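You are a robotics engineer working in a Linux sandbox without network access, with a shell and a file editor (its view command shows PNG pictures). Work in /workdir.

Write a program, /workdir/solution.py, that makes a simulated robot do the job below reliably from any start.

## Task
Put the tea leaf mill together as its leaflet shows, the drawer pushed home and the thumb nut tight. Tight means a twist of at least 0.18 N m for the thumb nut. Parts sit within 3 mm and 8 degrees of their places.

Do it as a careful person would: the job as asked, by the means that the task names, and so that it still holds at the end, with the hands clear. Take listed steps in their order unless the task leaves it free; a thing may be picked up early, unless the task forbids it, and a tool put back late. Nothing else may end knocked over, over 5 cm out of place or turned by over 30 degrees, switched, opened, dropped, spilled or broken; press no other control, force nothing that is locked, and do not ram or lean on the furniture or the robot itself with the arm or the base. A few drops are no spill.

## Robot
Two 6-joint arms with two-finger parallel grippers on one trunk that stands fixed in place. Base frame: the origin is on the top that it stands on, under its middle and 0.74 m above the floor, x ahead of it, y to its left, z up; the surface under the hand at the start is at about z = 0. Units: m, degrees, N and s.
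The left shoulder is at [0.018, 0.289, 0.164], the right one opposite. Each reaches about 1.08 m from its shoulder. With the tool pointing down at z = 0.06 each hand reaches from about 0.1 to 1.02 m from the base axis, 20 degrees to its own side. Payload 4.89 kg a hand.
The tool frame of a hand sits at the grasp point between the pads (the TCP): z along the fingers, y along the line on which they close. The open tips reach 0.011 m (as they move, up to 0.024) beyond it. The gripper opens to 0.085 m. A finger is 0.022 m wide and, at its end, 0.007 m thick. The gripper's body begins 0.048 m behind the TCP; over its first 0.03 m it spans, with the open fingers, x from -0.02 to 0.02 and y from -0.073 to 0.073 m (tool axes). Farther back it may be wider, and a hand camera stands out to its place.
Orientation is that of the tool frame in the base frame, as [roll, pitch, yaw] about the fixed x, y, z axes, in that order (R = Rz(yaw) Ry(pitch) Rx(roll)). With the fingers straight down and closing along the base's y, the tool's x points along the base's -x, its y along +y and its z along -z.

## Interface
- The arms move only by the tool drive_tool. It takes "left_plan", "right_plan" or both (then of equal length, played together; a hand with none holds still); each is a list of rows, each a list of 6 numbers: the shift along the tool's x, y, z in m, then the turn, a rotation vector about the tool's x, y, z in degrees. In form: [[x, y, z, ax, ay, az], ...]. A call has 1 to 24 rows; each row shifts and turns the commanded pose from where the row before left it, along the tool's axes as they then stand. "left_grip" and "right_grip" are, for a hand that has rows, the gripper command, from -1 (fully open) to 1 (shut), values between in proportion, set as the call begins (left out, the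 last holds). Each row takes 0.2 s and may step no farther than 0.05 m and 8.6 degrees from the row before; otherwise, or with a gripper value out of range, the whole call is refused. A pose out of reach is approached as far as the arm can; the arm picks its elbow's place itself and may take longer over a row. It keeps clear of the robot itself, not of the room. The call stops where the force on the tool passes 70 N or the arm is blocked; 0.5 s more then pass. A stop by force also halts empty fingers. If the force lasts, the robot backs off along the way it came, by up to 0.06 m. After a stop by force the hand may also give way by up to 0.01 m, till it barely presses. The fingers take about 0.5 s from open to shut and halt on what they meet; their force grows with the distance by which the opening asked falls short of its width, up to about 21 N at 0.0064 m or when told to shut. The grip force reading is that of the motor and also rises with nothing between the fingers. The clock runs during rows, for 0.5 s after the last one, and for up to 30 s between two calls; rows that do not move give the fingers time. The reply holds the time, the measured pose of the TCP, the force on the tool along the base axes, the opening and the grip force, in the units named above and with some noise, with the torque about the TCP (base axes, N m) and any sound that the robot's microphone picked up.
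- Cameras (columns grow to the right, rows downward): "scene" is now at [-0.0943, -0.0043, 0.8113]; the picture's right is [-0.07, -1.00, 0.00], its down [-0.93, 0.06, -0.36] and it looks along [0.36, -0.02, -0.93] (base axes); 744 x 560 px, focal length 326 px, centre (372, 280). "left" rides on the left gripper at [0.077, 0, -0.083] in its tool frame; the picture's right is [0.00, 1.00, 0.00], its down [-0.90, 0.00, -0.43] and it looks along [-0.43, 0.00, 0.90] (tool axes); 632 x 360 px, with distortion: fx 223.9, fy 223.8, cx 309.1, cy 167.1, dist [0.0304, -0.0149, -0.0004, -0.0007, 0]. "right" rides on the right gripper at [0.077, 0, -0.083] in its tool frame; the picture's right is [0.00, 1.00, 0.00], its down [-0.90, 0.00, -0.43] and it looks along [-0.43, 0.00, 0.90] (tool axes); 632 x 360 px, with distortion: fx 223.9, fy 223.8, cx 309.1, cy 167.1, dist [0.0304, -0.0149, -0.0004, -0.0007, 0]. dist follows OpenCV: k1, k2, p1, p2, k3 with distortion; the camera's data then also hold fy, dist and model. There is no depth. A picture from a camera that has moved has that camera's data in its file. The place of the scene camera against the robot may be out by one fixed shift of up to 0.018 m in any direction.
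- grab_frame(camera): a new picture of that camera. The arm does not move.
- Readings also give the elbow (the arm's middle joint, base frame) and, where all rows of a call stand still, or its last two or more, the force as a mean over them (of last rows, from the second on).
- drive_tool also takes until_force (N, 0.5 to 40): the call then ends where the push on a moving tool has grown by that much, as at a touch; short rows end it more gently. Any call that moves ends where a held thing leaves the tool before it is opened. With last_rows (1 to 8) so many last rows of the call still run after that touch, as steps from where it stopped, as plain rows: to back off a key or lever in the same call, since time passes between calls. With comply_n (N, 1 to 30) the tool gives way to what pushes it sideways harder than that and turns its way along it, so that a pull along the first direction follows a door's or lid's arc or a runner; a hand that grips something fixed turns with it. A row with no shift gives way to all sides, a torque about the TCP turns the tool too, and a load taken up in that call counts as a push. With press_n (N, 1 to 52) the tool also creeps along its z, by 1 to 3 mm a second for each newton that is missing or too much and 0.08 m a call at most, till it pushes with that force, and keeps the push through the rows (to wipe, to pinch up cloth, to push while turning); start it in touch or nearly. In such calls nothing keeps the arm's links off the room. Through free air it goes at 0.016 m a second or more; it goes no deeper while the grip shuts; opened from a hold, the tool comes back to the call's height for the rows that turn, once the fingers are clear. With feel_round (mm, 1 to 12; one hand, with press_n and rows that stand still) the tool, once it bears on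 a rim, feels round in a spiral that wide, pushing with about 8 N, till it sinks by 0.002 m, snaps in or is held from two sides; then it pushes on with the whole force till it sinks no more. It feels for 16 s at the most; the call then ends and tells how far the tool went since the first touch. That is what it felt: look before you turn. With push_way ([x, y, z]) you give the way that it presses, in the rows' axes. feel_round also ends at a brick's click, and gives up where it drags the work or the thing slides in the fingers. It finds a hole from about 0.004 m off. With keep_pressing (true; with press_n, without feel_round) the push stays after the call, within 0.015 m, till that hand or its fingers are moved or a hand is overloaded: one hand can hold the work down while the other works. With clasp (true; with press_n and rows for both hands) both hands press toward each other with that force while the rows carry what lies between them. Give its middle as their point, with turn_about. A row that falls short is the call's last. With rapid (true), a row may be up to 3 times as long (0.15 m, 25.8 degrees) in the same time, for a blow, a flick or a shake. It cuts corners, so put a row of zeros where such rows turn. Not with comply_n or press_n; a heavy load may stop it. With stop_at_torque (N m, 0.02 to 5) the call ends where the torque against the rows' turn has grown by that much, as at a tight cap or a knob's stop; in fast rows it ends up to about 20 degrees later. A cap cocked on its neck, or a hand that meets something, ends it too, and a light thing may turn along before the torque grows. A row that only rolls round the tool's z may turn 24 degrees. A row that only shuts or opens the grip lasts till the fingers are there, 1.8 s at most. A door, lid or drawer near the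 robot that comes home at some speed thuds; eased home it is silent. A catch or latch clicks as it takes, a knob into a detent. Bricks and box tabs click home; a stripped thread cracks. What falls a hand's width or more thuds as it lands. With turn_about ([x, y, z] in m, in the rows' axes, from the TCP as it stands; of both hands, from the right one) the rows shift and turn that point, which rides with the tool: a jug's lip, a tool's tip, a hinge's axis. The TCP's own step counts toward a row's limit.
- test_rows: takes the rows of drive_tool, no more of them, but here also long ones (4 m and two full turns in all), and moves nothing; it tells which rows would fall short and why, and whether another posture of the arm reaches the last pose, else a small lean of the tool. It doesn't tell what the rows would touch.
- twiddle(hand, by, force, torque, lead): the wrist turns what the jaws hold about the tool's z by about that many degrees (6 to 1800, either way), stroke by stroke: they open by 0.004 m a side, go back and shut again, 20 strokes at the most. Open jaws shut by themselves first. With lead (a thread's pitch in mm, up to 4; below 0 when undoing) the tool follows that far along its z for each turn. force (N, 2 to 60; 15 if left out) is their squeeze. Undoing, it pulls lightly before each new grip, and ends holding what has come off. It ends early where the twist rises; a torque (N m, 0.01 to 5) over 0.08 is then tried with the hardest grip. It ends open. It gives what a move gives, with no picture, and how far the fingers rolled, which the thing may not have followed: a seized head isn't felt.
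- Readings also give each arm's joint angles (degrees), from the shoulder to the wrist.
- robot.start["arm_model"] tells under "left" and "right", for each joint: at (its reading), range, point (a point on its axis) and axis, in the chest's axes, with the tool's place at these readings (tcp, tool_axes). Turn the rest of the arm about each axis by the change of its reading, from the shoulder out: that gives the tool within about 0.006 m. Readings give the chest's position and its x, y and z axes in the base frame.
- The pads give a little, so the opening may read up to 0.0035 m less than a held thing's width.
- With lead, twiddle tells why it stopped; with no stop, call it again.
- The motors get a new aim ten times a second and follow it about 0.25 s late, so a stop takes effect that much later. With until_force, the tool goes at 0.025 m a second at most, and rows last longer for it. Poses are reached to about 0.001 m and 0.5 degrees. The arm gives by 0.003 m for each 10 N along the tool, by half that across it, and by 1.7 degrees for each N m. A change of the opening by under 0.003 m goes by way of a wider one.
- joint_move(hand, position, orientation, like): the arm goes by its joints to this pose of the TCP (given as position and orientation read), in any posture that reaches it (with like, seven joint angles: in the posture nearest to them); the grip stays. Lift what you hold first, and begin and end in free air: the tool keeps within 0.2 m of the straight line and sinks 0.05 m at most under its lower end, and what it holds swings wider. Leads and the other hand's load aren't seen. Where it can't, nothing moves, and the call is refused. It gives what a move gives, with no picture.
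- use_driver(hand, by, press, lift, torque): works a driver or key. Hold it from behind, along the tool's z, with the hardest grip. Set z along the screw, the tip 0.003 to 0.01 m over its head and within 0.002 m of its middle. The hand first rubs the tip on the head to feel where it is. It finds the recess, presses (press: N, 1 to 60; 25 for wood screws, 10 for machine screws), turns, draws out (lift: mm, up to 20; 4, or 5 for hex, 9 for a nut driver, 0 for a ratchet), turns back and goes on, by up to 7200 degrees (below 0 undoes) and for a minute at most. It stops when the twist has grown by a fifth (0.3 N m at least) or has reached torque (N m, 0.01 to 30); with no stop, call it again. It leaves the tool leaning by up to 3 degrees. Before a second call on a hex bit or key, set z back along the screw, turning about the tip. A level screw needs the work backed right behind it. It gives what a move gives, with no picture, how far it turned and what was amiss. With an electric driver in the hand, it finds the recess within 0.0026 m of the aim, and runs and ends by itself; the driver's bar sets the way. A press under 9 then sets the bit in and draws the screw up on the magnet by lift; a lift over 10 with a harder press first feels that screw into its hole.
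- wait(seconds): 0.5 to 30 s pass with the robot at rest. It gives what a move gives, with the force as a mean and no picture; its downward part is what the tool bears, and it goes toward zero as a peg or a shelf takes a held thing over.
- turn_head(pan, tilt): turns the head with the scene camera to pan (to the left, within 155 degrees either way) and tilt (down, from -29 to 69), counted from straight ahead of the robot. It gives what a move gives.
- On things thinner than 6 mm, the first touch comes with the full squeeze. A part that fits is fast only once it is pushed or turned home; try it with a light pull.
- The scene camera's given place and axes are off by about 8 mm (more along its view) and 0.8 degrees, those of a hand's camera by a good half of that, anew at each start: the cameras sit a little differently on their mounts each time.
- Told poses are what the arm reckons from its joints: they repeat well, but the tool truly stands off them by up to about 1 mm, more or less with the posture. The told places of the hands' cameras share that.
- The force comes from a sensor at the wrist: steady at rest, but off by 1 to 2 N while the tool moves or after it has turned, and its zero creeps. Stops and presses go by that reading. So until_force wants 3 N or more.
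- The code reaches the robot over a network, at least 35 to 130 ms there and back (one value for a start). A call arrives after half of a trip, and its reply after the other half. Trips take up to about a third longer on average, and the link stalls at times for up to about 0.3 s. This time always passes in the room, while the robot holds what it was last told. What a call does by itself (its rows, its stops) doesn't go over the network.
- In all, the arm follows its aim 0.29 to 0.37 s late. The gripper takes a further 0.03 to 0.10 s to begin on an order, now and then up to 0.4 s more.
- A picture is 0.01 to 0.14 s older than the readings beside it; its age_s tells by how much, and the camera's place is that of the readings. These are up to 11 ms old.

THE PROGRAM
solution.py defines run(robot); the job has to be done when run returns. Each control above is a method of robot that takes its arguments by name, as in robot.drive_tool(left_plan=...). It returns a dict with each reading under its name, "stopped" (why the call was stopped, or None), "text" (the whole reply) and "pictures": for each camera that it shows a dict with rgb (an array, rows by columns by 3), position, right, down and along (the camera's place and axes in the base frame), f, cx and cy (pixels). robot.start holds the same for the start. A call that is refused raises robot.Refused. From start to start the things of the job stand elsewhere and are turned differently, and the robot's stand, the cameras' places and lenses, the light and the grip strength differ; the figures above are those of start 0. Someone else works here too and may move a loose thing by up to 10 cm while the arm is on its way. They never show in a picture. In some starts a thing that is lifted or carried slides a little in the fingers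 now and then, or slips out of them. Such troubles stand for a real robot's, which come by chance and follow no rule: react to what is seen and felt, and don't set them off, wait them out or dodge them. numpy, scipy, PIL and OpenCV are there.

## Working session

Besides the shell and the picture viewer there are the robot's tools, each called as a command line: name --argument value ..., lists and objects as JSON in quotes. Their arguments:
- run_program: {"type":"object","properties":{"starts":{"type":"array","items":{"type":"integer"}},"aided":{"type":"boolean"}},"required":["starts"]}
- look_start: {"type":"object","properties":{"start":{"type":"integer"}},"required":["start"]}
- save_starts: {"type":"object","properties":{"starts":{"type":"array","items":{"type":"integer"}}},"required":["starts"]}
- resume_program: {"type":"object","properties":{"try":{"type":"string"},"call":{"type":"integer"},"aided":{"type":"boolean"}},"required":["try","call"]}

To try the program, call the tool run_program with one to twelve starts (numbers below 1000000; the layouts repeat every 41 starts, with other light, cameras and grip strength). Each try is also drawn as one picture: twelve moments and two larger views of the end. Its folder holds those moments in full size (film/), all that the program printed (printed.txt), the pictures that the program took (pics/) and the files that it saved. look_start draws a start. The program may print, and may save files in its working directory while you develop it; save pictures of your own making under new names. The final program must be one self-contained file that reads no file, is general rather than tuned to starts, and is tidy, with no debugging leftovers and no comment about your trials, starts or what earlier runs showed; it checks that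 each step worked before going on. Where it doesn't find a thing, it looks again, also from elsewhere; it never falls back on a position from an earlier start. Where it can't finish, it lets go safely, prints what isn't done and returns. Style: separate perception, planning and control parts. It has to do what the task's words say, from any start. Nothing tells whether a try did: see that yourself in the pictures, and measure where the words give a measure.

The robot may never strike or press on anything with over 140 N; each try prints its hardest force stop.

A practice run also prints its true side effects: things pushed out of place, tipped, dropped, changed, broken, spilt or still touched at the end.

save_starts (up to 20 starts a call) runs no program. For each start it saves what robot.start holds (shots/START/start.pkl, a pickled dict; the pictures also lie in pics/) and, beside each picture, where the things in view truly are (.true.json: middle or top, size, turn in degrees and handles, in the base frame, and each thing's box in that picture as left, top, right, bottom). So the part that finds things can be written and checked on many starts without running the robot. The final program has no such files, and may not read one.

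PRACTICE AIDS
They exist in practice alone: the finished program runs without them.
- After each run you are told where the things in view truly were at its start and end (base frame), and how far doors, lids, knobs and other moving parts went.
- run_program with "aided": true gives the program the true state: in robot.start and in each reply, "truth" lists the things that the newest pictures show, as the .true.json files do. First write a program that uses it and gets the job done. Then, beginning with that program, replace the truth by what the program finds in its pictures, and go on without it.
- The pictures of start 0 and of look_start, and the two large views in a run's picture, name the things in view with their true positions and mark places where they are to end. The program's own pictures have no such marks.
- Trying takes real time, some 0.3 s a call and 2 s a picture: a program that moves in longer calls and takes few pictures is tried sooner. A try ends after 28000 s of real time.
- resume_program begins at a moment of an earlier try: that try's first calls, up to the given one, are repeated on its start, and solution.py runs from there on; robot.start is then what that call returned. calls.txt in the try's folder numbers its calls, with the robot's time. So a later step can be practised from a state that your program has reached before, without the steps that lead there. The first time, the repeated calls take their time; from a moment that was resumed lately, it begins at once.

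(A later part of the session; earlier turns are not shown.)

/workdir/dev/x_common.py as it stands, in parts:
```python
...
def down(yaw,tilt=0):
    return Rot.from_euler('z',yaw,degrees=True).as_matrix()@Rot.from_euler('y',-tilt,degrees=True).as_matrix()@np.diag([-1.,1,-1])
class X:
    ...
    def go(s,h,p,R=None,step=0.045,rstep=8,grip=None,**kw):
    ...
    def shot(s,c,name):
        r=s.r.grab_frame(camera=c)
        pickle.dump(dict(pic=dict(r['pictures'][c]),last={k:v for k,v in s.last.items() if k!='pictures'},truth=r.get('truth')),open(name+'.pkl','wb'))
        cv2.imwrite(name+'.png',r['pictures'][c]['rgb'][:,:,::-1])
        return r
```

run_program --starts '[0]' --aided true

```text
start 0: the program ran to its end; ended at 17 s after 20 calls; force stops 0; side effects: none; picture: runs/004_start0/film.png
truly, at the start (base frame, m): leaf mill base middle [0.235, -0.007, 0.085], turned 38.0 degrees; powder drawer middle [0.086, 0.216, 0.017], turned 108.0 degrees; burr cone middle [0.387, 0.117, 0.013], turned -149.0 degrees; burr ring middle [0.289, 0.232, 0.01], turned 129.0 degrees; copper hopper middle [0.13, -0.204, 0.025], turned -88.0 degrees; hopper lid middle [0.393, -0.193, 0.011], turned -102.0 degrees; mill crank middle [0.226, -0.206, 0.018], turned 115.0 degrees; thumb nut middle [0.382, -0.055, 0.008], turned -143.0 degrees; leaflet middle [0.577, 0.018, 0.133], turned -92.0 degrees
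truly, at the end (base frame, m): leaf mill base middle [0.235, -0.007, 0.085], turned 38.0 degrees; powder drawer middle [0.086, 0.216, 0.017], turned 108.0 degrees; burr cone middle [0.387, 0.117, 0.013], turned -149.0 degrees; burr ring middle [0.289, 0.232, 0.01], turned 129.0 degrees; copper hopper middle [0.13, -0.204, 0.025], turned -88.0 degrees; hopper lid middle [0.393, -0.193, 0.011], turned -102.0 degrees; mill crank middle [0.226, -0.206, 0.018], turned 115.0 degrees; thumb nut middle [0.382, -0.055, 0.008], turned -143.0 degrees; leaflet middle [0.577, 0.018, 0.133], turned -92.0 degrees
re': [0.393, -0.193, 0.011], 'size': [0.058, 0.058, 0.022], 'yaw': -102.0, 'tilt': 0, 'foot_top_z': [0.0, 0.023]}, {'name': 'mill crank', 'centre': [0.226, -0.206, 0.018], 'size': [0.093, 0.022, 0.035], 'yaw': 115.0, 'tilt': 0, 'foot_top_z': [0.0, 0.035]}, {'name': 'thumb nut', 'centre': [0.382, -0.055, 0.008], 'size': [0.028, 0.028, 0.015], 'yaw': -143.0, 'tilt': 0, 'foot_top_z': [0.0, 0.015]}, {'name': 'leaflet', 'centre': [0.577, 0.018, 0.133], 'size': [0.42, 0.193, 0.265], 'yaw': -92.0, 'tilt': 0, 'foot_top_z': [0.0, 0.265]}]
go left [0.45 0.12 0.34] -> [0.4495, 0.1206, 0.3398] [180.0, 0.2, 180.0] [0.5, 0.3, -0.2] 1.4 []
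t: 1.4
left_position: [0.4495, 0.1206, 0.3398]
left_orientation: [180.0, 0.2, 180.0]
left_force: [0.5, 0.3, -0.2]
left_moment: [-0.05, 0.08, -0.01]
left_opening: 0.0851
left_gripper_force: 0.1
left_joint angles: [21.8, -2.7, 0.0, 93.7, 91.3, 90.1, 21.8]
left_elbow: [0.039, 0.421, 0.5889]
right_position: [0.5136, -0.3267, 0.3611]
right_orientation: [-180.0, 0.0, 179.9]
right_force: [-0.2, -0.2, -0.3]
right_moment: [0.04, -0.02, 0.0]
right_opening: 0.0851
right_gripper_force: 0.1
right_joint angles: [-5.2, -6.5, 0.0, 94.0, 87.5, 90.0, -5.1]
right_elbow: [0.013, -0.4089, 0.5861]
left joints allow a turn about the tool's z of: [190.0, -150.0]
chest position: [-0.0, -0.0, 0.1639]
chest axes: [[1.0, 0.0001, 0.0], [-0.0001, 1.0, 0.0], [0.0, 0.0, 1.0]]
head pan, tilt: [-3.7, 69.0]
go left [0.4  0.12 0.3 ] -> [0.4006, 0.1198, 0.3006] [-180.0, 39.6, 179.9] [1.5, 1.1, 1.1] 3.2 []
taken dict_keys(['stopped', 'text', 'taken', 'truth', 'pictures'])
go left [0.48  0.17  0.235] -> [0.4799, 0.1699, 0.2354] [180.0, 40.0, 179.9] [1.4, 1.3, 1.4] 4.8 []
go left [0.48  0.07  0.235] -> [0.4804, 0.07, 0.2349] [179.8, 40.1, 179.9] [1.1, 1.0, 0.6] 6.3 []
go left [ 0.48  -0.03   0.235] -> [0.4804, -0.0297, 0.2352] [-180.0, 40.0, -179.7] [1.8, 1.2, 1.3] 7.8 []
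go left [ 0.48  -0.13   0.235] -> [0.4792, -0.1301, 0.2349] [179.9, 40.3, 179.9] [1.5, 1.4, 1.6] 9.5 []
go left [ 0.445 -0.13   0.165] -> [0.4454, -0.1296, 0.1656] [-180.0, 39.9, 179.9] [1.5, 1.6, 1.5] 10.8 []
go left [ 0.445 -0.03   0.165] -> [0.4451, -0.0301, 0.1645] [-179.5, 40.0, -179.7] [1.3, 0.9, 0.9] 12.4 []
go left [0.445 0.07  0.165] -> [0.4445, 0.0698, 0.1651] [179.9, 40.0, 179.9] [1.8, 0.8, 1.3] 13.9 []
go left [0.445 0.17  0.165] -> [0.4448, 0.1702, 0.1654] [179.9, 40.0, 179.9] [1.2, 1.1, 0.9] 15.5 []
go left [0.4  0.12 0.3 ] -> [0.4002, 0.1203, 0.3] [179.7, 40.0, 179.9] [1.5, 1.6, 1.4] 17.2 []
```

```bash
cd /workdir; ls runs/004_start0 runs/004_start0/pics; cat runs/004_start0/calls.txt | head -8; D=runs/004_start0; ls -d $D/*leaf* *leaf* 2>/dev/null | head -3; python3 -c "
import cv2,numpy as np,glob
f=lambda i:cv2.rotate(cv2.imread(glob.glob('runs/004_start0/**/leaf%d.png'%i,recursive=True)[0]),cv2.ROTATE_180)
cv2.imwrite('m.png',np.vstack([np.hstack([f(1),f(2)]),np.hstack([f(3),f(4)]),np.hstack([f(8),f(7)]),np.hstack([f(6),f(5)])]))
"
```

```text
runs/004_start0:
calls.txt
film
film.png
leaf0.pkl
leaf0.png
leaf1.pkl
leaf1.png
leaf2.pkl
leaf2.png
leaf3.pkl
leaf3.png
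leaf4.pkl
leaf4.png
leaf5.pkl
leaf5.png
leaf6.pkl
leaf6.png
leaf7.pkl
leaf7.png
leaf8.pkl
leaf8.png
pics
printed.txt
solution.py

runs/004_start0/pics:
000_left.json
000_left.png
000_right.json
000_right.png
000_scene.json
000_scene.png
003_left.json
003_left.png
005_left.json
005_left.png
008_left.json
008_left.png
010_left.json
010_left.png
012_left.json
012_left.png
014_left.json
014_left.png
017_left.json
017_left.png
019_left.json
019_left.png
021_left.json
021_left.png
1 1.4 s drive_tool
2 3.2 s drive_tool
3 3.3 s grab_frame
4 4.8 s drive_tool
5 4.9 s grab_frame
6 6.3 s drive_tool
7 6.4 s grab_frame
8 7.8 s drive_tool
runs/004_start0/leaf0.pkl
runs/004_start0/leaf0.png
runs/004_start0/leaf1.pkl
```

View /workdir/m.png

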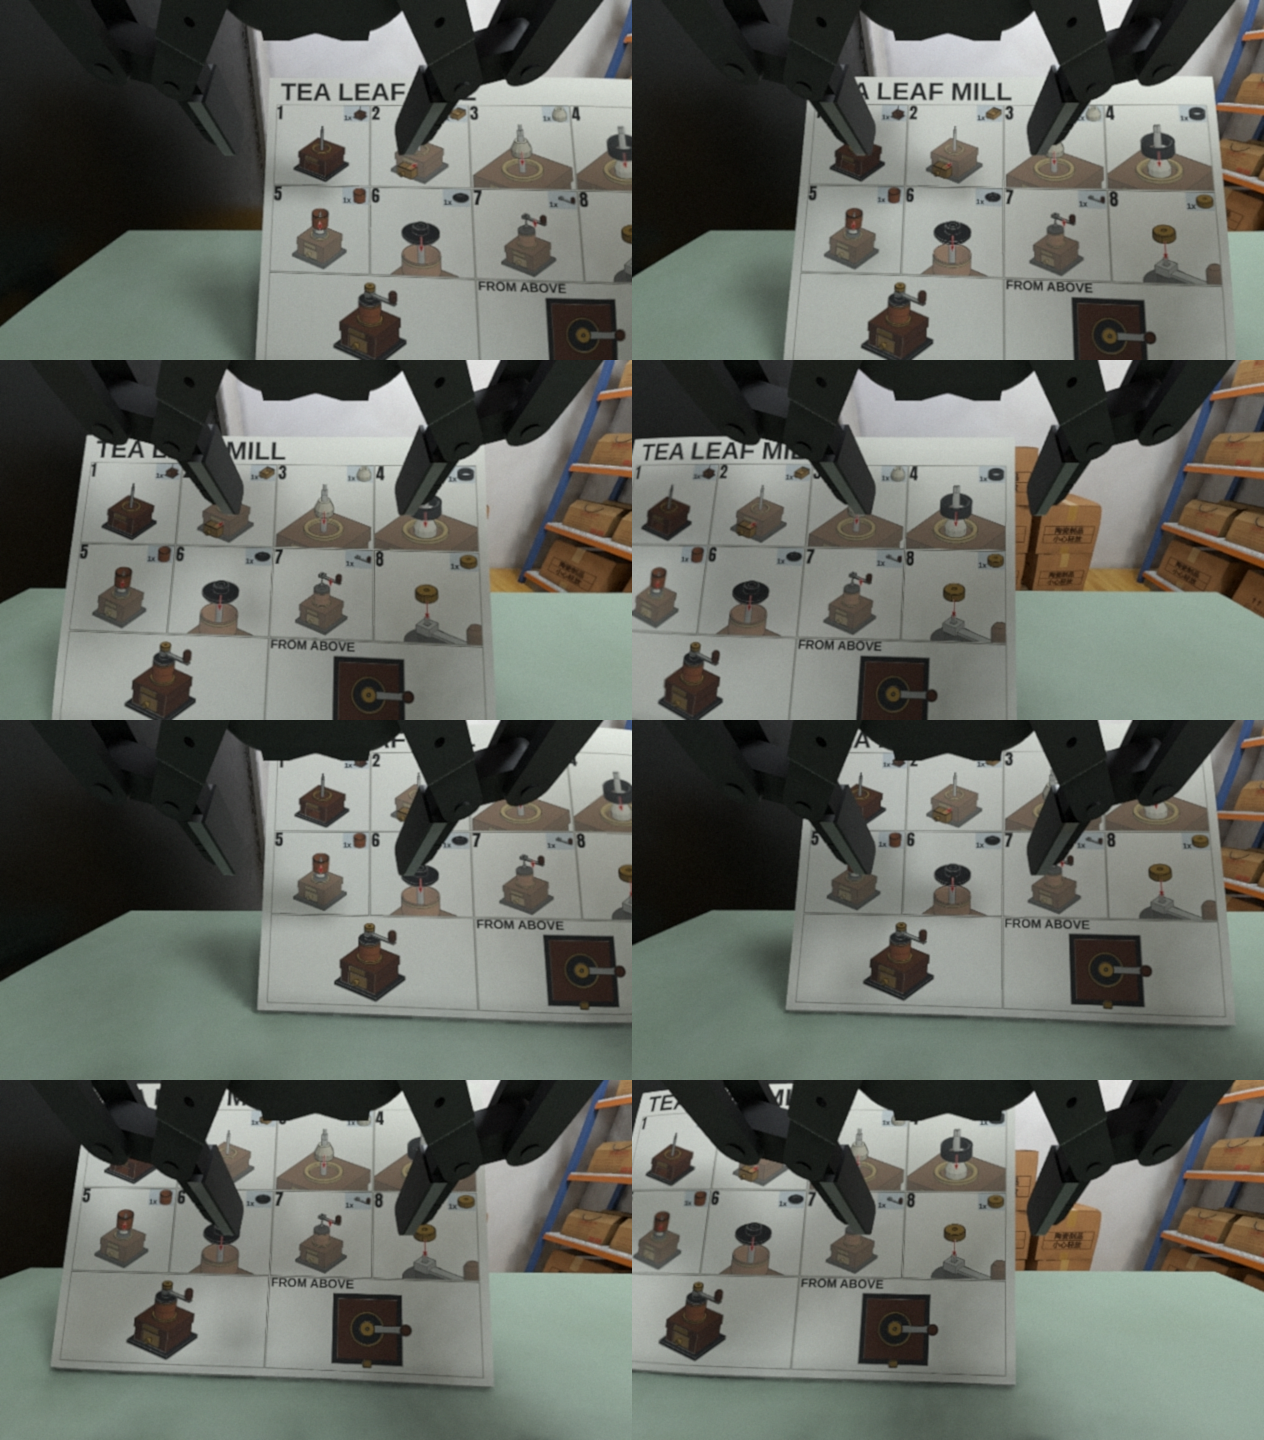

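```bash
cd /workdir; cat >> dev/x_common.py <<'E'
CAM=np.array([0.077,0,-0.083]); ALONG=np.array([-0.43,0,0.903])
def lookpose(P,yaw,tilt,d):
    R=down(yaw,tilt)
    return np.array(P)-R@(ALONG*d+CAM),R
E
cat dev/x_common.py > solution.py; cat >> solution.py <<'E'
def run(robot):
    x=X(robot)
    h='left'
    x.go(h,[0.45,0.12,0.34])
    x.go(h,[0.40,0.12,0.30],down(0,40))
    i=0
    for z,ys in [(0.2,[0.175,0.075,-0.025,-0.125]),(0.125,[-0.125,-0.025,0.075,0.175]),(0.06,[0.12,-0.08])]:
        for y in ys:
            P=[0.48+0.506*z,y,z]
            p,R=lookpose(P,0,38 if z>0.1 else 20,0.145)
            p[2]+=0.01
            x.go(h,p,R); x.shot(h,'leaf%d'%i); i+=1
    x.go(h,[0.42,0.12,0.30],down(0,0))
    def views(h,name,P,vs):
        for k,(yaw,tilt,d) in enumerate(vs):
            p,R=lookpose(P,yaw,tilt,d)
            if k==0:
                x.go(h,[p[0],p[1],0.25],R)
            x.go(h,p,R); x.shot(h,'%s%d'%(name,k))
        x.go(h,[p[0],p[1],0.25],down(yaw))
    views(h,'cone',[0.387,0.117,0.013],[(-30,-25,0.155),(-30,0,0.15),(-60,30,0.145)])
    views(h,'ring',[0.289,0.232,0.01],[(0,-25,0.155),(0,0,0.15),(0,30,0.145)])
    views(h,'drawer',[0.086,0.216,0.017],[(-90,-25,0.2),(-90,0,0.17)])
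    x.go(h,[0.3,0.3,0.3],down(0))
    h='right'
    x.go(h,[0.4,-0.3,0.3],down(0))
    views(h,'lid',[0.393,-0.193,0.011],[(0,-25,0.155),(30,0,0.15),(90,30,0.145)])
    views(h,'nut',[0.382,-0.055,0.008],[(60,-25,0.15),(90,0,0.14),(90,30,0.14)])
    views(h,'crank',[0.226,-0.206,0.018],[(90,-25,0.17),(120,0,0.16),(150,25,0.16)])
    views(h,'hopper',[0.13,-0.204,0.04],[(90,-25,0.17),(90,0,0.16),(160,25,0.16)])
    views(h,'mill',[0.235,-0.007,0.15],[(90,-25,0.17),(90,0,0.16),(128,30,0.16)])
    x.go(h,[0.33,-0.16,0.25],down(128,30))
    p,R=lookpose([0.235+0.035,-0.007-0.045,0.04],128,20,0.17)
    x.go(h,p,R); x.shot(h,'front0')
    x.go(h,[0.33,-0.16,0.25],down(128,30))
E
```

```text
(no output)
```

run_program --starts '[0]' --aided true

```text
start 0: the program ran to its end; ended at 103 s after 91 calls; force stops 0; side effects: none; picture: runs/005_start0/film.png
truly, at the start (base frame, m): leaf mill base middle [0.235, -0.007, 0.085], turned 38.0 degrees; powder drawer middle [0.086, 0.216, 0.017], turned 108.0 degrees; burr cone middle [0.387, 0.117, 0.013], turned -149.0 degrees; burr ring middle [0.289, 0.232, 0.01], turned 129.0 degrees; copper hopper middle [0.13, -0.204, 0.025], turned -88.0 degrees; hopper lid middle [0.393, -0.193, 0.011], turned -102.0 degrees; mill crank middle [0.226, -0.206, 0.018], turned 115.0 degrees; thumb nut middle [0.382, -0.055, 0.008], turned -143.0 degrees; leaflet middle [0.577, 0.018, 0.133], turned -92.0 degrees
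truly, at the end (base frame, m): leaf mill base middle [0.235, -0.007, 0.085], turned 38.0 degrees; powder drawer middle [0.086, 0.216, 0.017], turned 108.0 degrees; burr cone middle [0.334, 0.148, 0.013], turned -151.0 degrees; burr ring middle [0.289, 0.232, 0.01], turned 129.0 degrees; copper hopper middle [0.13, -0.204, 0.025], turned -88.0 degrees; hopper lid middle [0.393, -0.193, 0.011], turned -102.0 degrees; mill crank middle [0.226, -0.206, 0.018], turned 115.0 degrees; thumb nut middle [0.382, -0.055, 0.008], turned -143.0 degrees; leaflet middle [0.577, 0.018, 0.133], turned -92.0 degrees
-0.0261, 0.2498] [-179.6, -25.3, -120.3] [-1.0, -1.0, 0.1] 61.4 []
go right [ 0.3987 -0.026   0.0503] -> [0.3974, -0.0249, 0.0502] [179.9, -25.1, -120.1] [-1.2, -0.7, 0.1] 63.2 []
go right [ 0.382  -0.0382  0.0514] -> [0.3829, -0.038, 0.0521] [179.8, 0.1, -89.7] [-2.2, -1.2, 0.3] 65.1 []
go right [ 0.382  -0.0622  0.054 ] -> [0.3816, -0.0622, 0.0532] [-179.8, 30.3, -89.9] [-2.5, -0.4, 0.5] 67.1 []
go right [ 0.382  -0.0622  0.25  ] -> [0.3825, -0.0622, 0.2506] [179.9, 0.2, -90.3] [-1.5, -0.8, -0.4] 69.1 []
go right [ 0.226  -0.1727  0.25  ] -> [0.2267, -0.1729, 0.2504] [-179.8, -24.9, -90.0] [-1.8, -1.1, -0.3] 70.8 []
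go right [ 0.226  -0.1727  0.0803] -> [0.2252, -0.174, 0.0801] [179.8, -25.4, -90.0] [-1.4, -1.5, -0.1] 72.4 []
go right [ 0.2219 -0.1989  0.0795] -> [0.2218, -0.1984, 0.0785] [-179.7, 0.0, -59.7] [-2.4, -1.3, 0.4] 74.4 []
go right [ 0.2421 -0.2153  0.0772] -> [0.2421, -0.2158, 0.0778] [180.0, 25.0, -30.2] [-3.6, -0.8, 0.5] 76.3 []
go right [ 0.2421 -0.2153  0.25  ] -> [0.242, -0.2148, 0.2497] [179.9, -0.1, -30.1] [-2.8, -1.5, -0.1] 78.0 []
go right [ 0.13   -0.1707  0.25  ] -> [0.1307, -0.171, 0.251] [-180.0, -25.1, -89.9] [-1.6, -1.4, -0.1] 80.7 []
go right [ 0.13   -0.1707  0.1023] -> [0.1287, -0.1702, 0.1021] [179.6, -25.1, -89.8] [-1.7, -1.2, -0.6] 82.3 []
go right [ 0.13   -0.1958  0.1015] -> [0.1296, -0.1955, 0.1011] [180.0, 0.4, -89.9] [-2.2, -0.9, 0.4] 84.0 []
go right [ 0.1474 -0.2103  0.0992] -> [0.136, -0.2008, 0.1004] [176.4, 8.4, -67.1] [-2.6, -0.9, 0.0] 85.7 []
go right [ 0.1474 -0.2103  0.25  ] -> [0.1472, -0.2102, 0.2505] [180.0, -0.1, -20.0] [-3.0, -1.6, -0.2] 87.9 []
go right [0.235  0.0263 0.25  ] -> [0.2344, 0.0259, 0.2504] [-179.9, -25.1, -90.1] [-1.6, -1.3, -0.3] 90.7 []
go right [0.235  0.0263 0.2123] -> [0.2354, 0.0272, 0.2121] [180.0, -25.1, -90.1] [-1.5, -1.3, 0.1] 91.7 []
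go right [0.235  0.0012 0.2115] -> [0.2347, 0.0013, 0.2112] [-179.9, 0.4, -89.7] [-2.2, -0.8, 0.1] 93.6 []
go right [ 0.2496 -0.0256  0.2073] -> [0.2499, -0.0256, 0.2082] [-179.8, 30.0, -52.4] [-3.2, -1.0, 0.9] 95.7 []
go right [ 0.2496 -0.0256  0.25  ] -> [0.2493, -0.0253, 0.2492] [179.9, -0.1, -51.7] [-3.1, -1.2, -0.3] 97.4 []
go right [ 0.33 -0.16  0.25] -> [0.3302, -0.1598, 0.2504] [179.9, 30.2, -52.0] [-3.3, -0.5, 0.5] 99.0 []
go right [ 0.2826 -0.0681  0.1076] -> [0.2827, -0.0692, 0.1073] [179.9, 19.8, -52.0] [-3.1, -1.2, 0.8] 101.0 []
go right [ 0.33 -0.16  0.25] -> [0.3303, -0.1599, 0.2496] [-179.7, 30.0, -51.8] [-3.6, -0.9, 0.4] 102.8 []
```

```bash
cd /workdir; cat > dev/mont.py <<'E'
import cv2,numpy as np,sys
def mont(ims,cols,out='/workdir/m.png'):
    h=max(i.shape[0] for i in ims); w=max(i.shape[1] for i in ims)
    ims=[cv2.copyMakeBorder(i,0,h-i.shape[0],0,w-i.shape[1],0) for i in ims]
    while len(ims)%cols: ims.append(np.zeros_like(ims[0]))
    cv2.imwrite(out,np.vstack([np.hstack(ims[i:i+cols]) for i in range(0,len(ims),cols)]))
E
python3 -c "
import cv2,numpy as np,sys
sys.path.insert(0,'dev')
from mont import mont
D='runs/005_start0/'
def f(n,c=(309,160),w=100,k=2,rot=True):
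    im=cv2.imread(D+n+'.png')[c[1]-w:c[1]+w,c[0]-w:c[0]+w]
    im=cv2.resize(im,None,fx=k,fy=k,interpolation=cv2.INTER_CUBIC)
    im=(255*(im/255.)**0.75).astype(np.uint8)
    return cv2.rotate(im,cv2.ROTATE_180) if rot else im
mont([f('leaf%d'%i) for i in [0,1,2,3,7,6,5,4,8,9]],4)
mont([f(n+str(i),c=(309,167),w=65,k=3,rot=False) for n in ['cone','ring','lid','nut'] for i in range(3)],3,'m2.png')
mont([f(n,c=(309,167),w=110,k=2,rot=False) for n in ['drawer0','drawer1','front0']+[a+str(i) for a in ['crank','hopper','mill'] for i in range(3)]],3,'m3.png')
"
```

```text
(no output)
```

View /workdir/m.png

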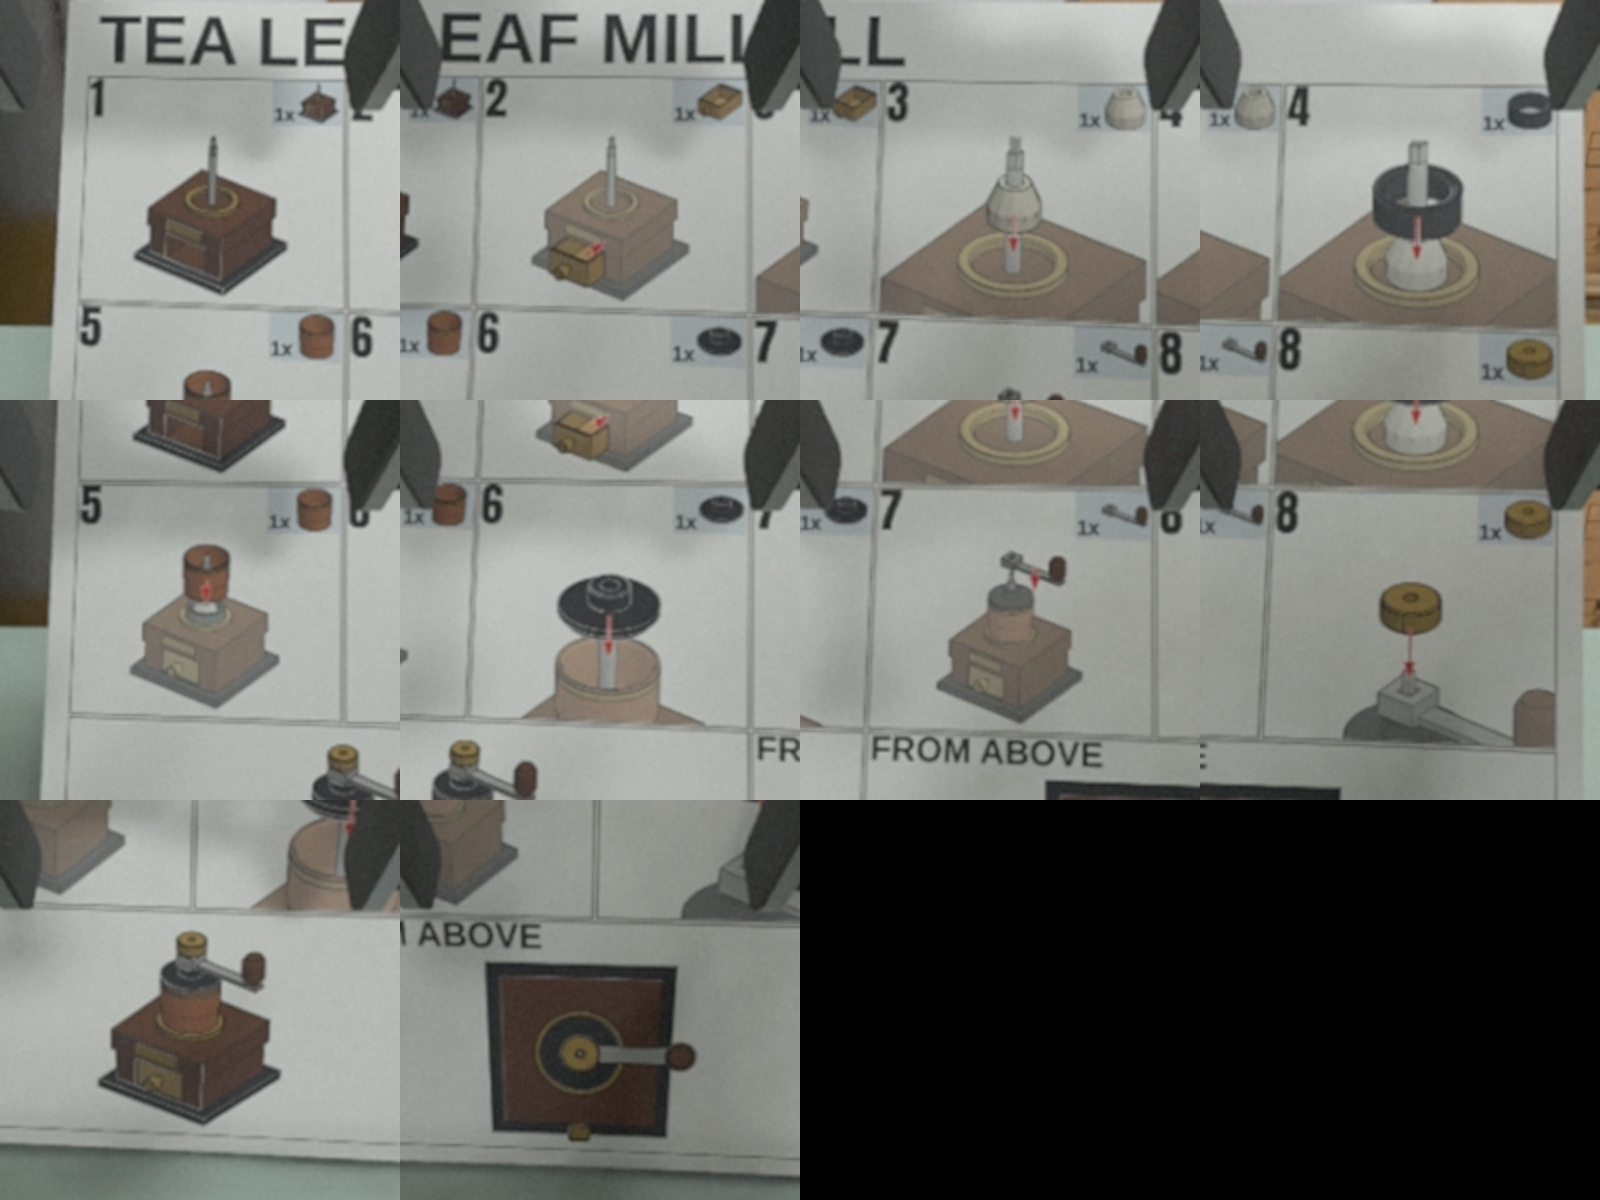

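View /workdir/m2.png

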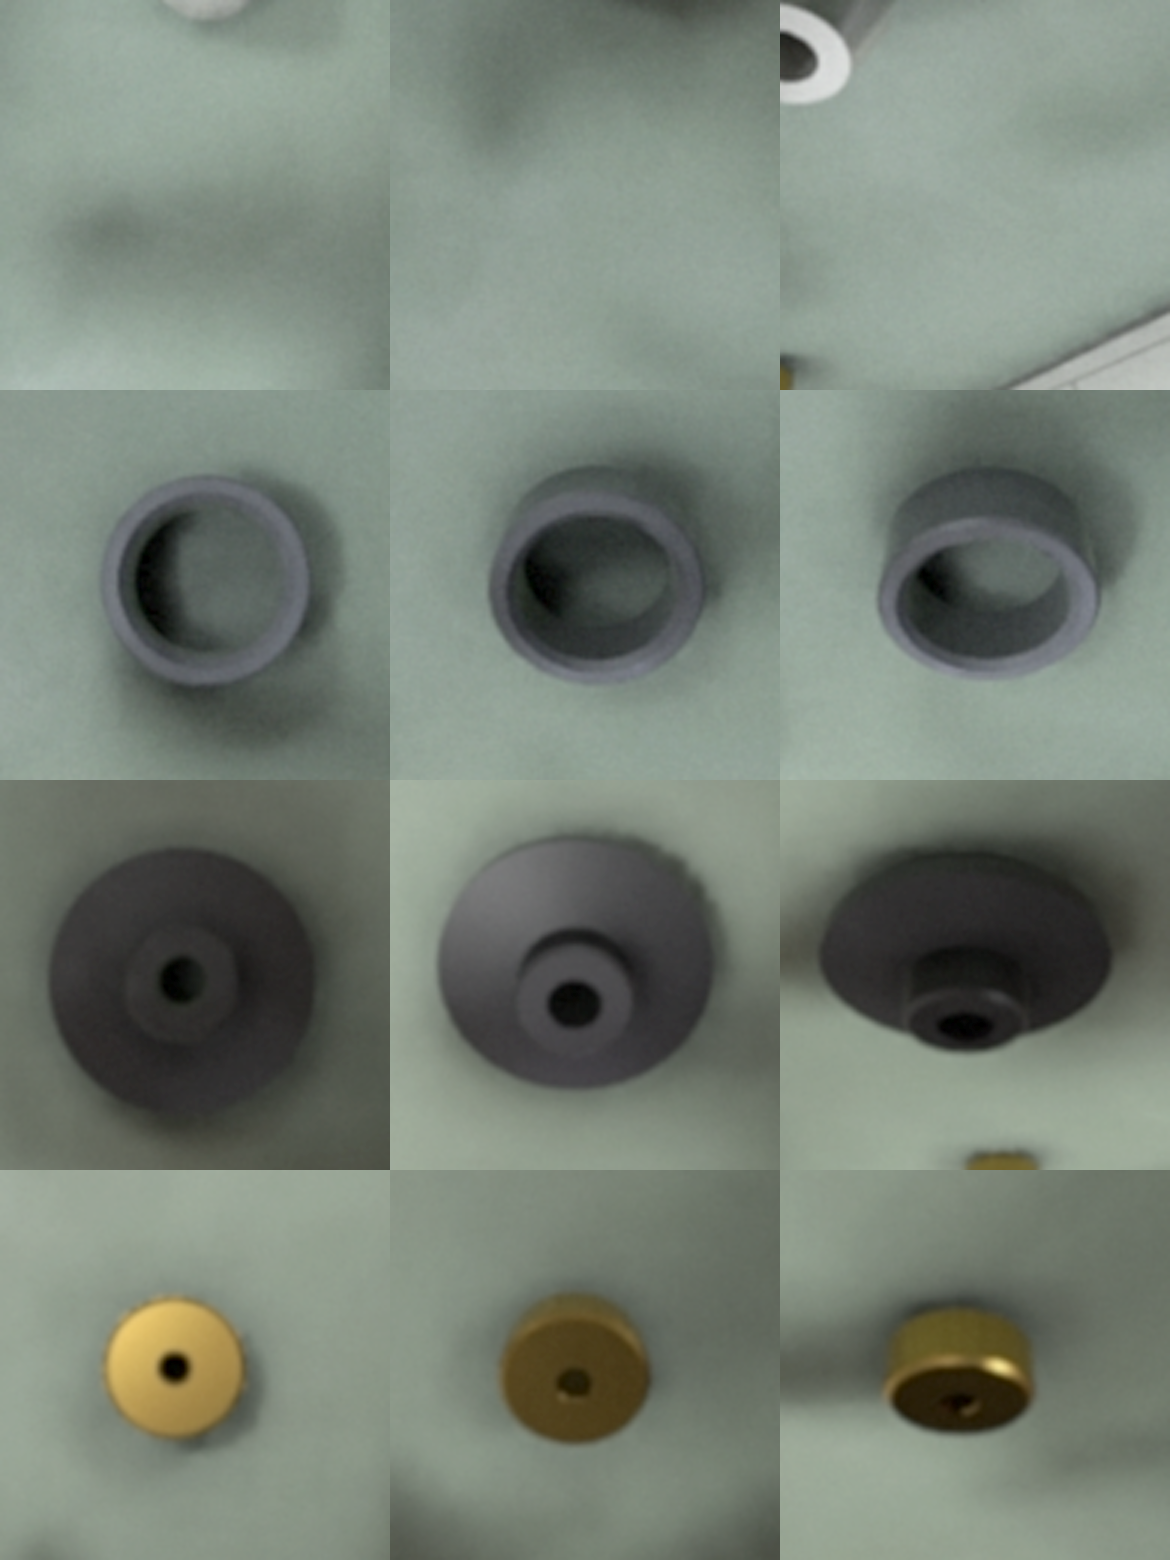

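View /workdir/m3.png

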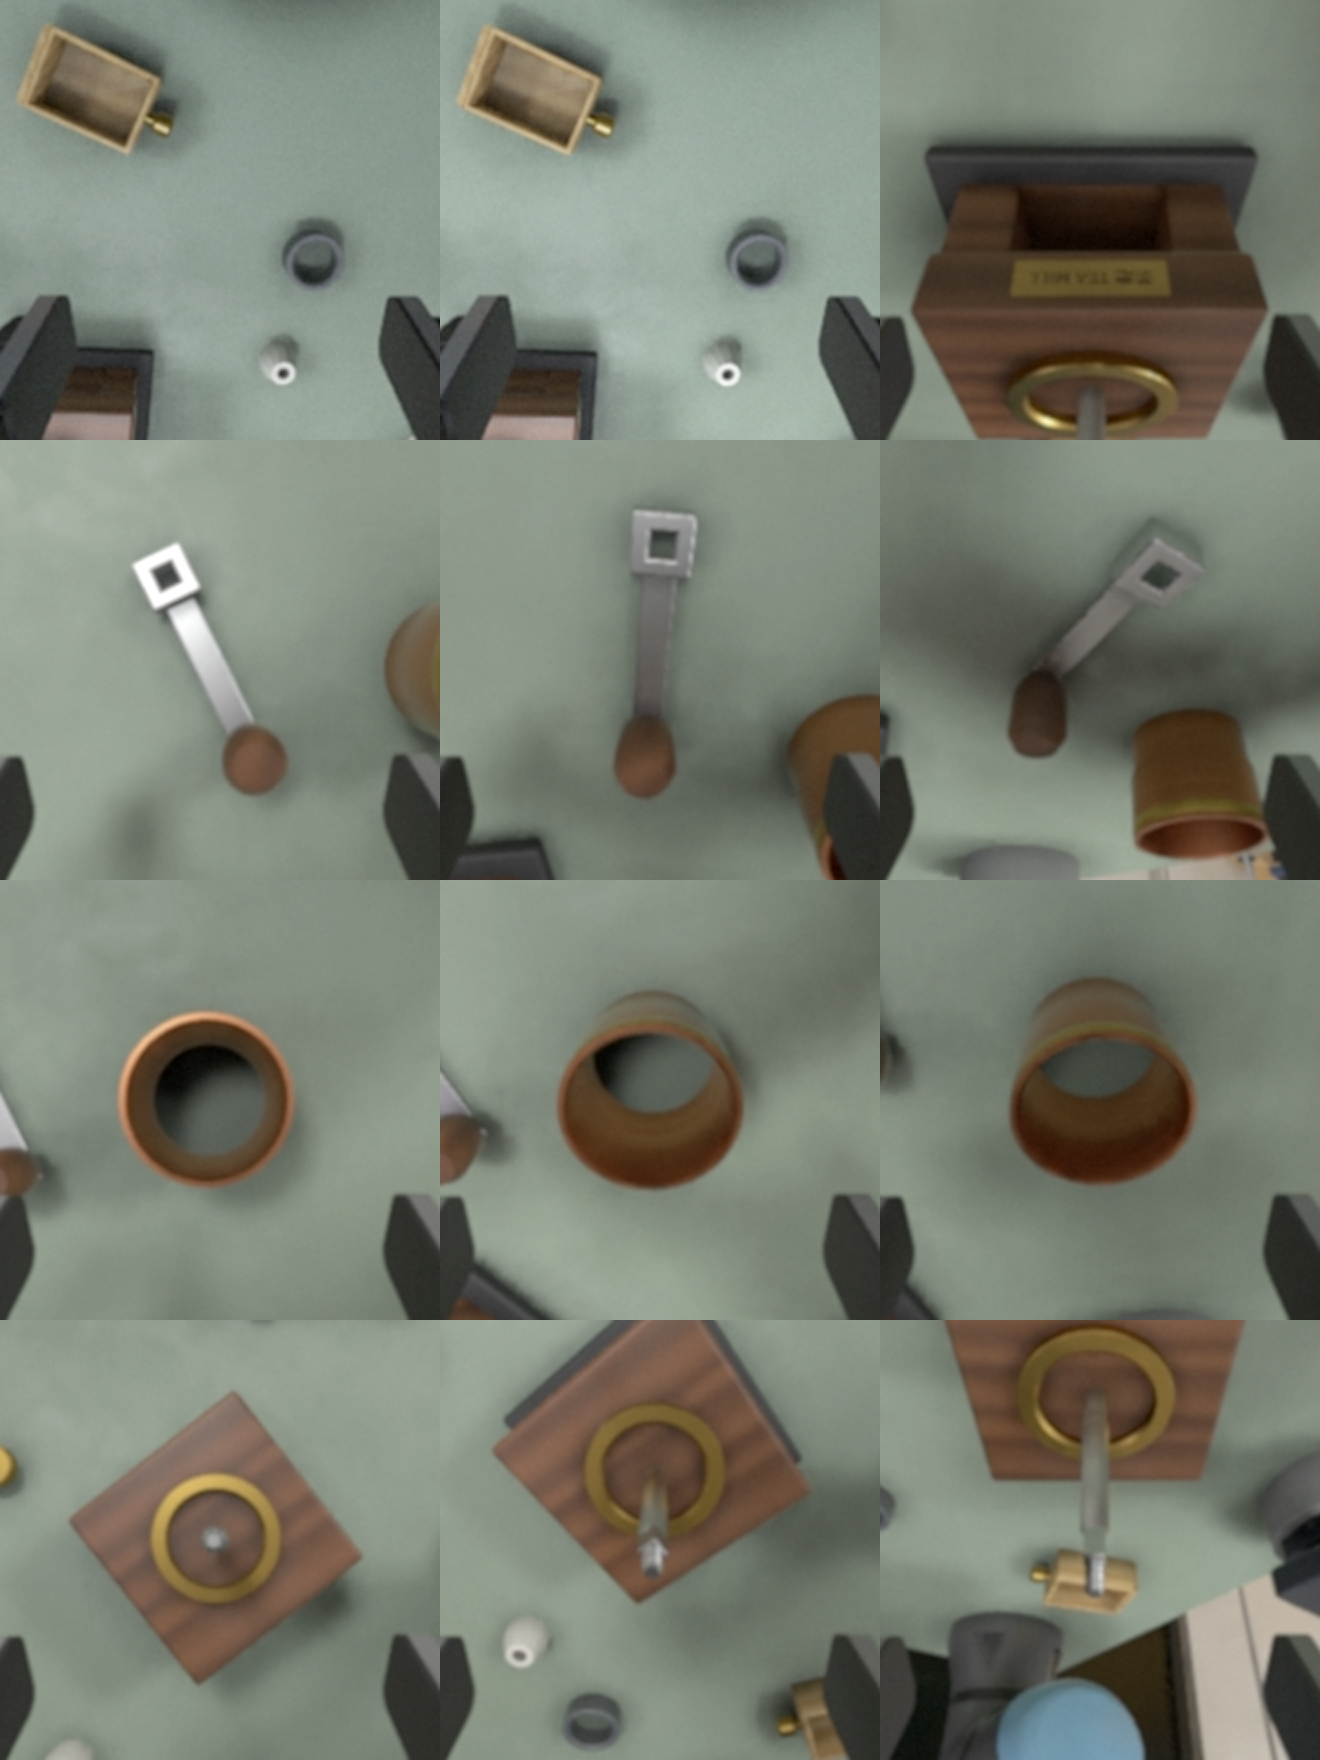

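```bash
cd /workdir; grep -n "go left" runs/005_start0/printed.txt | sed -n 22,30p | cut -c1-150; cat dev/x_common.py > solution.py; cat >> solution.py <<'E'
def brief(r,h='right'):
    print('  t',r['t'],r[h+'_position'],r[h+'_orientation'],r[h+'_force'],r[h+'_opening'],r[h+'_gripper_force'],r['stopped'])
def run(robot):
    x=X(robot)
    h='right'
    Z=[0.]*6
    def d(rows,**k):
        x.last=robot.drive_tool(right_plan=rows,**k); brief(x.last); return x.last
    x.go(h,[0.32,-0.33,0.1],down(0))
    for i in range(3): d([Z])
    print('small steps')
    for i in range(4): d([[0.0003,0,0,0,0,0]])
    for i in range(4): d([[0,0.0003,0,0,0,0]])
    for i in range(2): d([[0,0,0,0,0.3,0]])
    d([[0,0,0,0,-0.6,0]])
    x.last=robot.wait(seconds=1); brief(x.last)
    r=robot.test_rows(right_plan=[[0,0,0,0,0,100.],[0,0,0,0,0,100.],[0,0,0,0,0,100.]]); print({k:v for k,v in r.items()})
    r=robot.test_rows(right_plan=[[0.2,0,0,0,0,0.],[0.1,0,0,0,0,0.]]); print({k:v for k,v in r.items()})
    r=robot.test_rows(right_plan=[[0.01,0,0,0,0,0.]]); print({k:v for k,v in r.items()})
    for g in [-1,-0.6,-0.3,0,0.3,0.6,1]:
        x.go(h,[0.32,-0.33,0.032],down(0),grip=g)
        d([Z,Z])
        x.shot(h,'grip%d'%round(g*10))
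        r=d([[0,0,0.002,0,0,0]]*14,until_force=4)
        d([Z,Z,Z])
    print(r['text'])
    x.go(h,[0.32,-0.33,0.25],down(0),grip=1)
    c=np.array([0.235,-0.007]); Rm=Rot.from_euler('z',38,degrees=True).as_matrix()[:2,:2]
    for name,off,z0 in [('tip',(0,0),0.205),('top',(0,-0.048),0.115),('collar',(0,-0.036),0.115),('plinth',(0,-0.071),0.045)]:
        p=c+Rm@off
        x.go(h,[*p,0.25],down(38))
        x.go(h,[*p,z0],down(38))
        d([Z,Z]); print(name)
        r=d([[0,0,0.002,0,0,0]]*15,until_force=4)
        d([Z,Z,Z])
        x.go(h,[*p,0.25],down(38))
E
```

```text
22:go left [0.2777 0.232  0.0588] -> [0.2888, 0.2319, 0.0602] [179.7, 16.3, -179.9] [0.6, 0.0, 0.6] 38.6 []
23:go left [0.2777 0.232  0.25  ] -> [0.2764, 0.2329, 0.2499] [179.9, 0.5, 180.0] [-0.2, 0.1, -0.8] 40.5 []
25:go left [0.086  0.1829 0.25  ] -> [0.1792, 0.2072, 0.2513] [174.5, -12.6, 134.7] [4.0, -1.0, -1.3] 42.8 []
27:go left [0.086  0.1829 0.1093] -> [0.1795, 0.2075, 0.2506] [174.5, -12.7, 134.5] [3.6, -0.9, -1.1] 43.7 []
29:go left [0.086  0.2121 0.0875] -> [0.1791, 0.2073, 0.2476] [174.8, -12.7, 133.8] [3.7, -1.0, -0.6] 44.8 []
31:go left [0.086  0.2121 0.25  ] -> [0.1789, 0.2072, 0.2474] [174.9, -12.7, 133.3] [4.3, -0.5, -1.1] 45.9 []
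32:go left [0.3 0.3 0.3] -> [0.3, 0.3002, 0.3005] [-180.0, -0.2, 180.0] [-0.3, -0.6, 0.0] 48.1 []
```

run_program --starts '[0]' --aided true

```text
start 0: the program ran to its end; ended at 101 s after 79 calls; force stops 3, the hardest at 70 N; side effects: none; picture: runs/006_start0/film.png
truly, at the start (base frame, m): leaf mill base middle [0.235, -0.007, 0.085], turned 38.0 degrees; powder drawer middle [0.086, 0.216, 0.017], turned 108.0 degrees; burr cone middle [0.387, 0.117, 0.013], turned -149.0 degrees; burr ring middle [0.289, 0.232, 0.01], turned 129.0 degrees; copper hopper middle [0.13, -0.204, 0.025], turned -88.0 degrees; hopper lid middle [0.393, -0.193, 0.011], turned -102.0 degrees; mill crank middle [0.226, -0.206, 0.018], turned 115.0 degrees; thumb nut middle [0.382, -0.055, 0.008], turned -143.0 degrees; leaflet middle [0.577, 0.018, 0.133], turned -92.0 degrees
truly, at the end (base frame, m): leaf mill base middle [0.235, -0.007, 0.085], turned 38.0 degrees; powder drawer middle [0.086, 0.216, 0.017], turned 108.0 degrees; burr cone middle [0.387, 0.117, 0.013], turned -149.0 degrees; burr ring middle [0.289, 0.232, 0.01], turned 129.0 degrees; copper hopper middle [0.13, -0.204, 0.025], turned -88.0 degrees; hopper lid middle [0.393, -0.193, 0.011], turned -102.0 degrees; mill crank middle [0.226, -0.206, 0.018], turned 115.0 degrees; thumb nut middle [0.382, -0.055, 0.008], turned -143.0 degrees; leaflet middle [0.577, 0.018, 0.133], turned -92.0 degrees
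ht [ 0.2646 -0.0448  0.115 ] -> [0.2657, -0.0457, 0.1256] [-179.7, -0.1, -142.3] [0.2, -0.3, -0.5] 79.6 []
  t 80.8 [0.266, -0.0457, 0.1258] [-179.6, -0.2, -142.3] [0.2, -0.2, -0.4] 0.0 16.1 None
top
  t 82.2 [0.2663, -0.0462, 0.1248] [-179.8, -0.2, -142.3] [0.4, -0.9, 0.2] 0.0 16.2 stopped in row 3 (right hand): the force on the tool changed by as much as was asked; the commanded pose now lies on the row's line, as far along as the tool got
  t 83.6 [0.2656, -0.046, 0.125] [-179.9, -0.2, -142.4] [1.9, -0.6, 0.9] 0.0 16.4 None
go right [ 0.2646 -0.0448  0.25  ] -> [0.2638, -0.0439, 0.25] [-179.8, 0.1, -141.8] [0.0, 0.0, -0.1] 85.0 []
go right [ 0.2572 -0.0354  0.25  ] -> [0.2569, -0.0358, 0.2498] [-179.8, 0.1, -142.1] [-0.1, 0.2, 0.0] 86.0 []
STOP stopped in row 3 (right hand): the force on the tool passed its limit at 70 N (the readings are from after the stop); the commanded pose is now the measured one
go right [ 0.2572 -0.0354  0.115 ] -> [0.2561, -0.0334, 0.1308] [179.6, -0.7, -142.1] [-0.5, -0.2, 0.2] 87.5 []
  t 88.7 [0.2566, -0.0337, 0.131] [179.7, -0.5, -142.1] [-0.5, -0.2, 0.3] 0.0 15.7 None
collar
  t 89.9 [0.2564, -0.0336, 0.1304] [179.6, -0.4, -142.1] [0.2, -0.1, 0.3] 0.0 16.2 stopped in row 3 (right hand): the force on the tool changed by as much as was asked; the commanded pose now lies on the row's line, as far along as the tool got
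  t 91.4 [0.2564, -0.0336, 0.1304] [179.6, -0.5, -142.1] [0.3, -0.3, 0.1] 0.0 15.9 None
go right [ 0.2572 -0.0354  0.25  ] -> [0.2566, -0.0353, 0.2497] [179.8, 0.3, -142.1] [0.5, 0.0, -0.6] 92.8 []
go right [ 0.2787 -0.0629  0.25  ] -> [0.2788, -0.0629, 0.25] [-179.9, -0.1, -142.1] [0.4, 0.0, -0.3] 93.8 []
STOP stopped in row 5 (right hand): the force on the tool passed its limit at 70 N (the readings are from after the stop); the commanded pose is now the measured one
go right [ 0.2787 -0.0629  0.045 ] -> [0.2802, -0.063, 0.0596] [-179.9, -0.7, -141.9] [0.1, -1.0, 1.5] 95.7 []
  t 97.0 [0.2803, -0.0629, 0.0596] [-179.8, -0.8, -141.9] [0.0, -0.6, 0.2] 0.0 16.3 None
plinth
  t 98.1 [0.2803, -0.0629, 0.0596] [-179.9, -0.8, -141.9] [-0.1, -0.2, 0.4] 0.0 16.3 stopped in row 3 (right hand): the force on the tool changed by as much as was asked; the commanded pose now lies on the row's line, as far along as the tool got
  t 99.5 [0.2803, -0.0629, 0.0596] [-179.8, -0.8, -141.9] [-0.1, 0.0, -0.1] 0.0 16.4 None
go right [ 0.2787 -0.0629  0.25  ] -> [0.2774, -0.063, 0.2496] [-179.7, 0.1, -141.9] [0.1, 0.2, -0.1] 101.3 []
```

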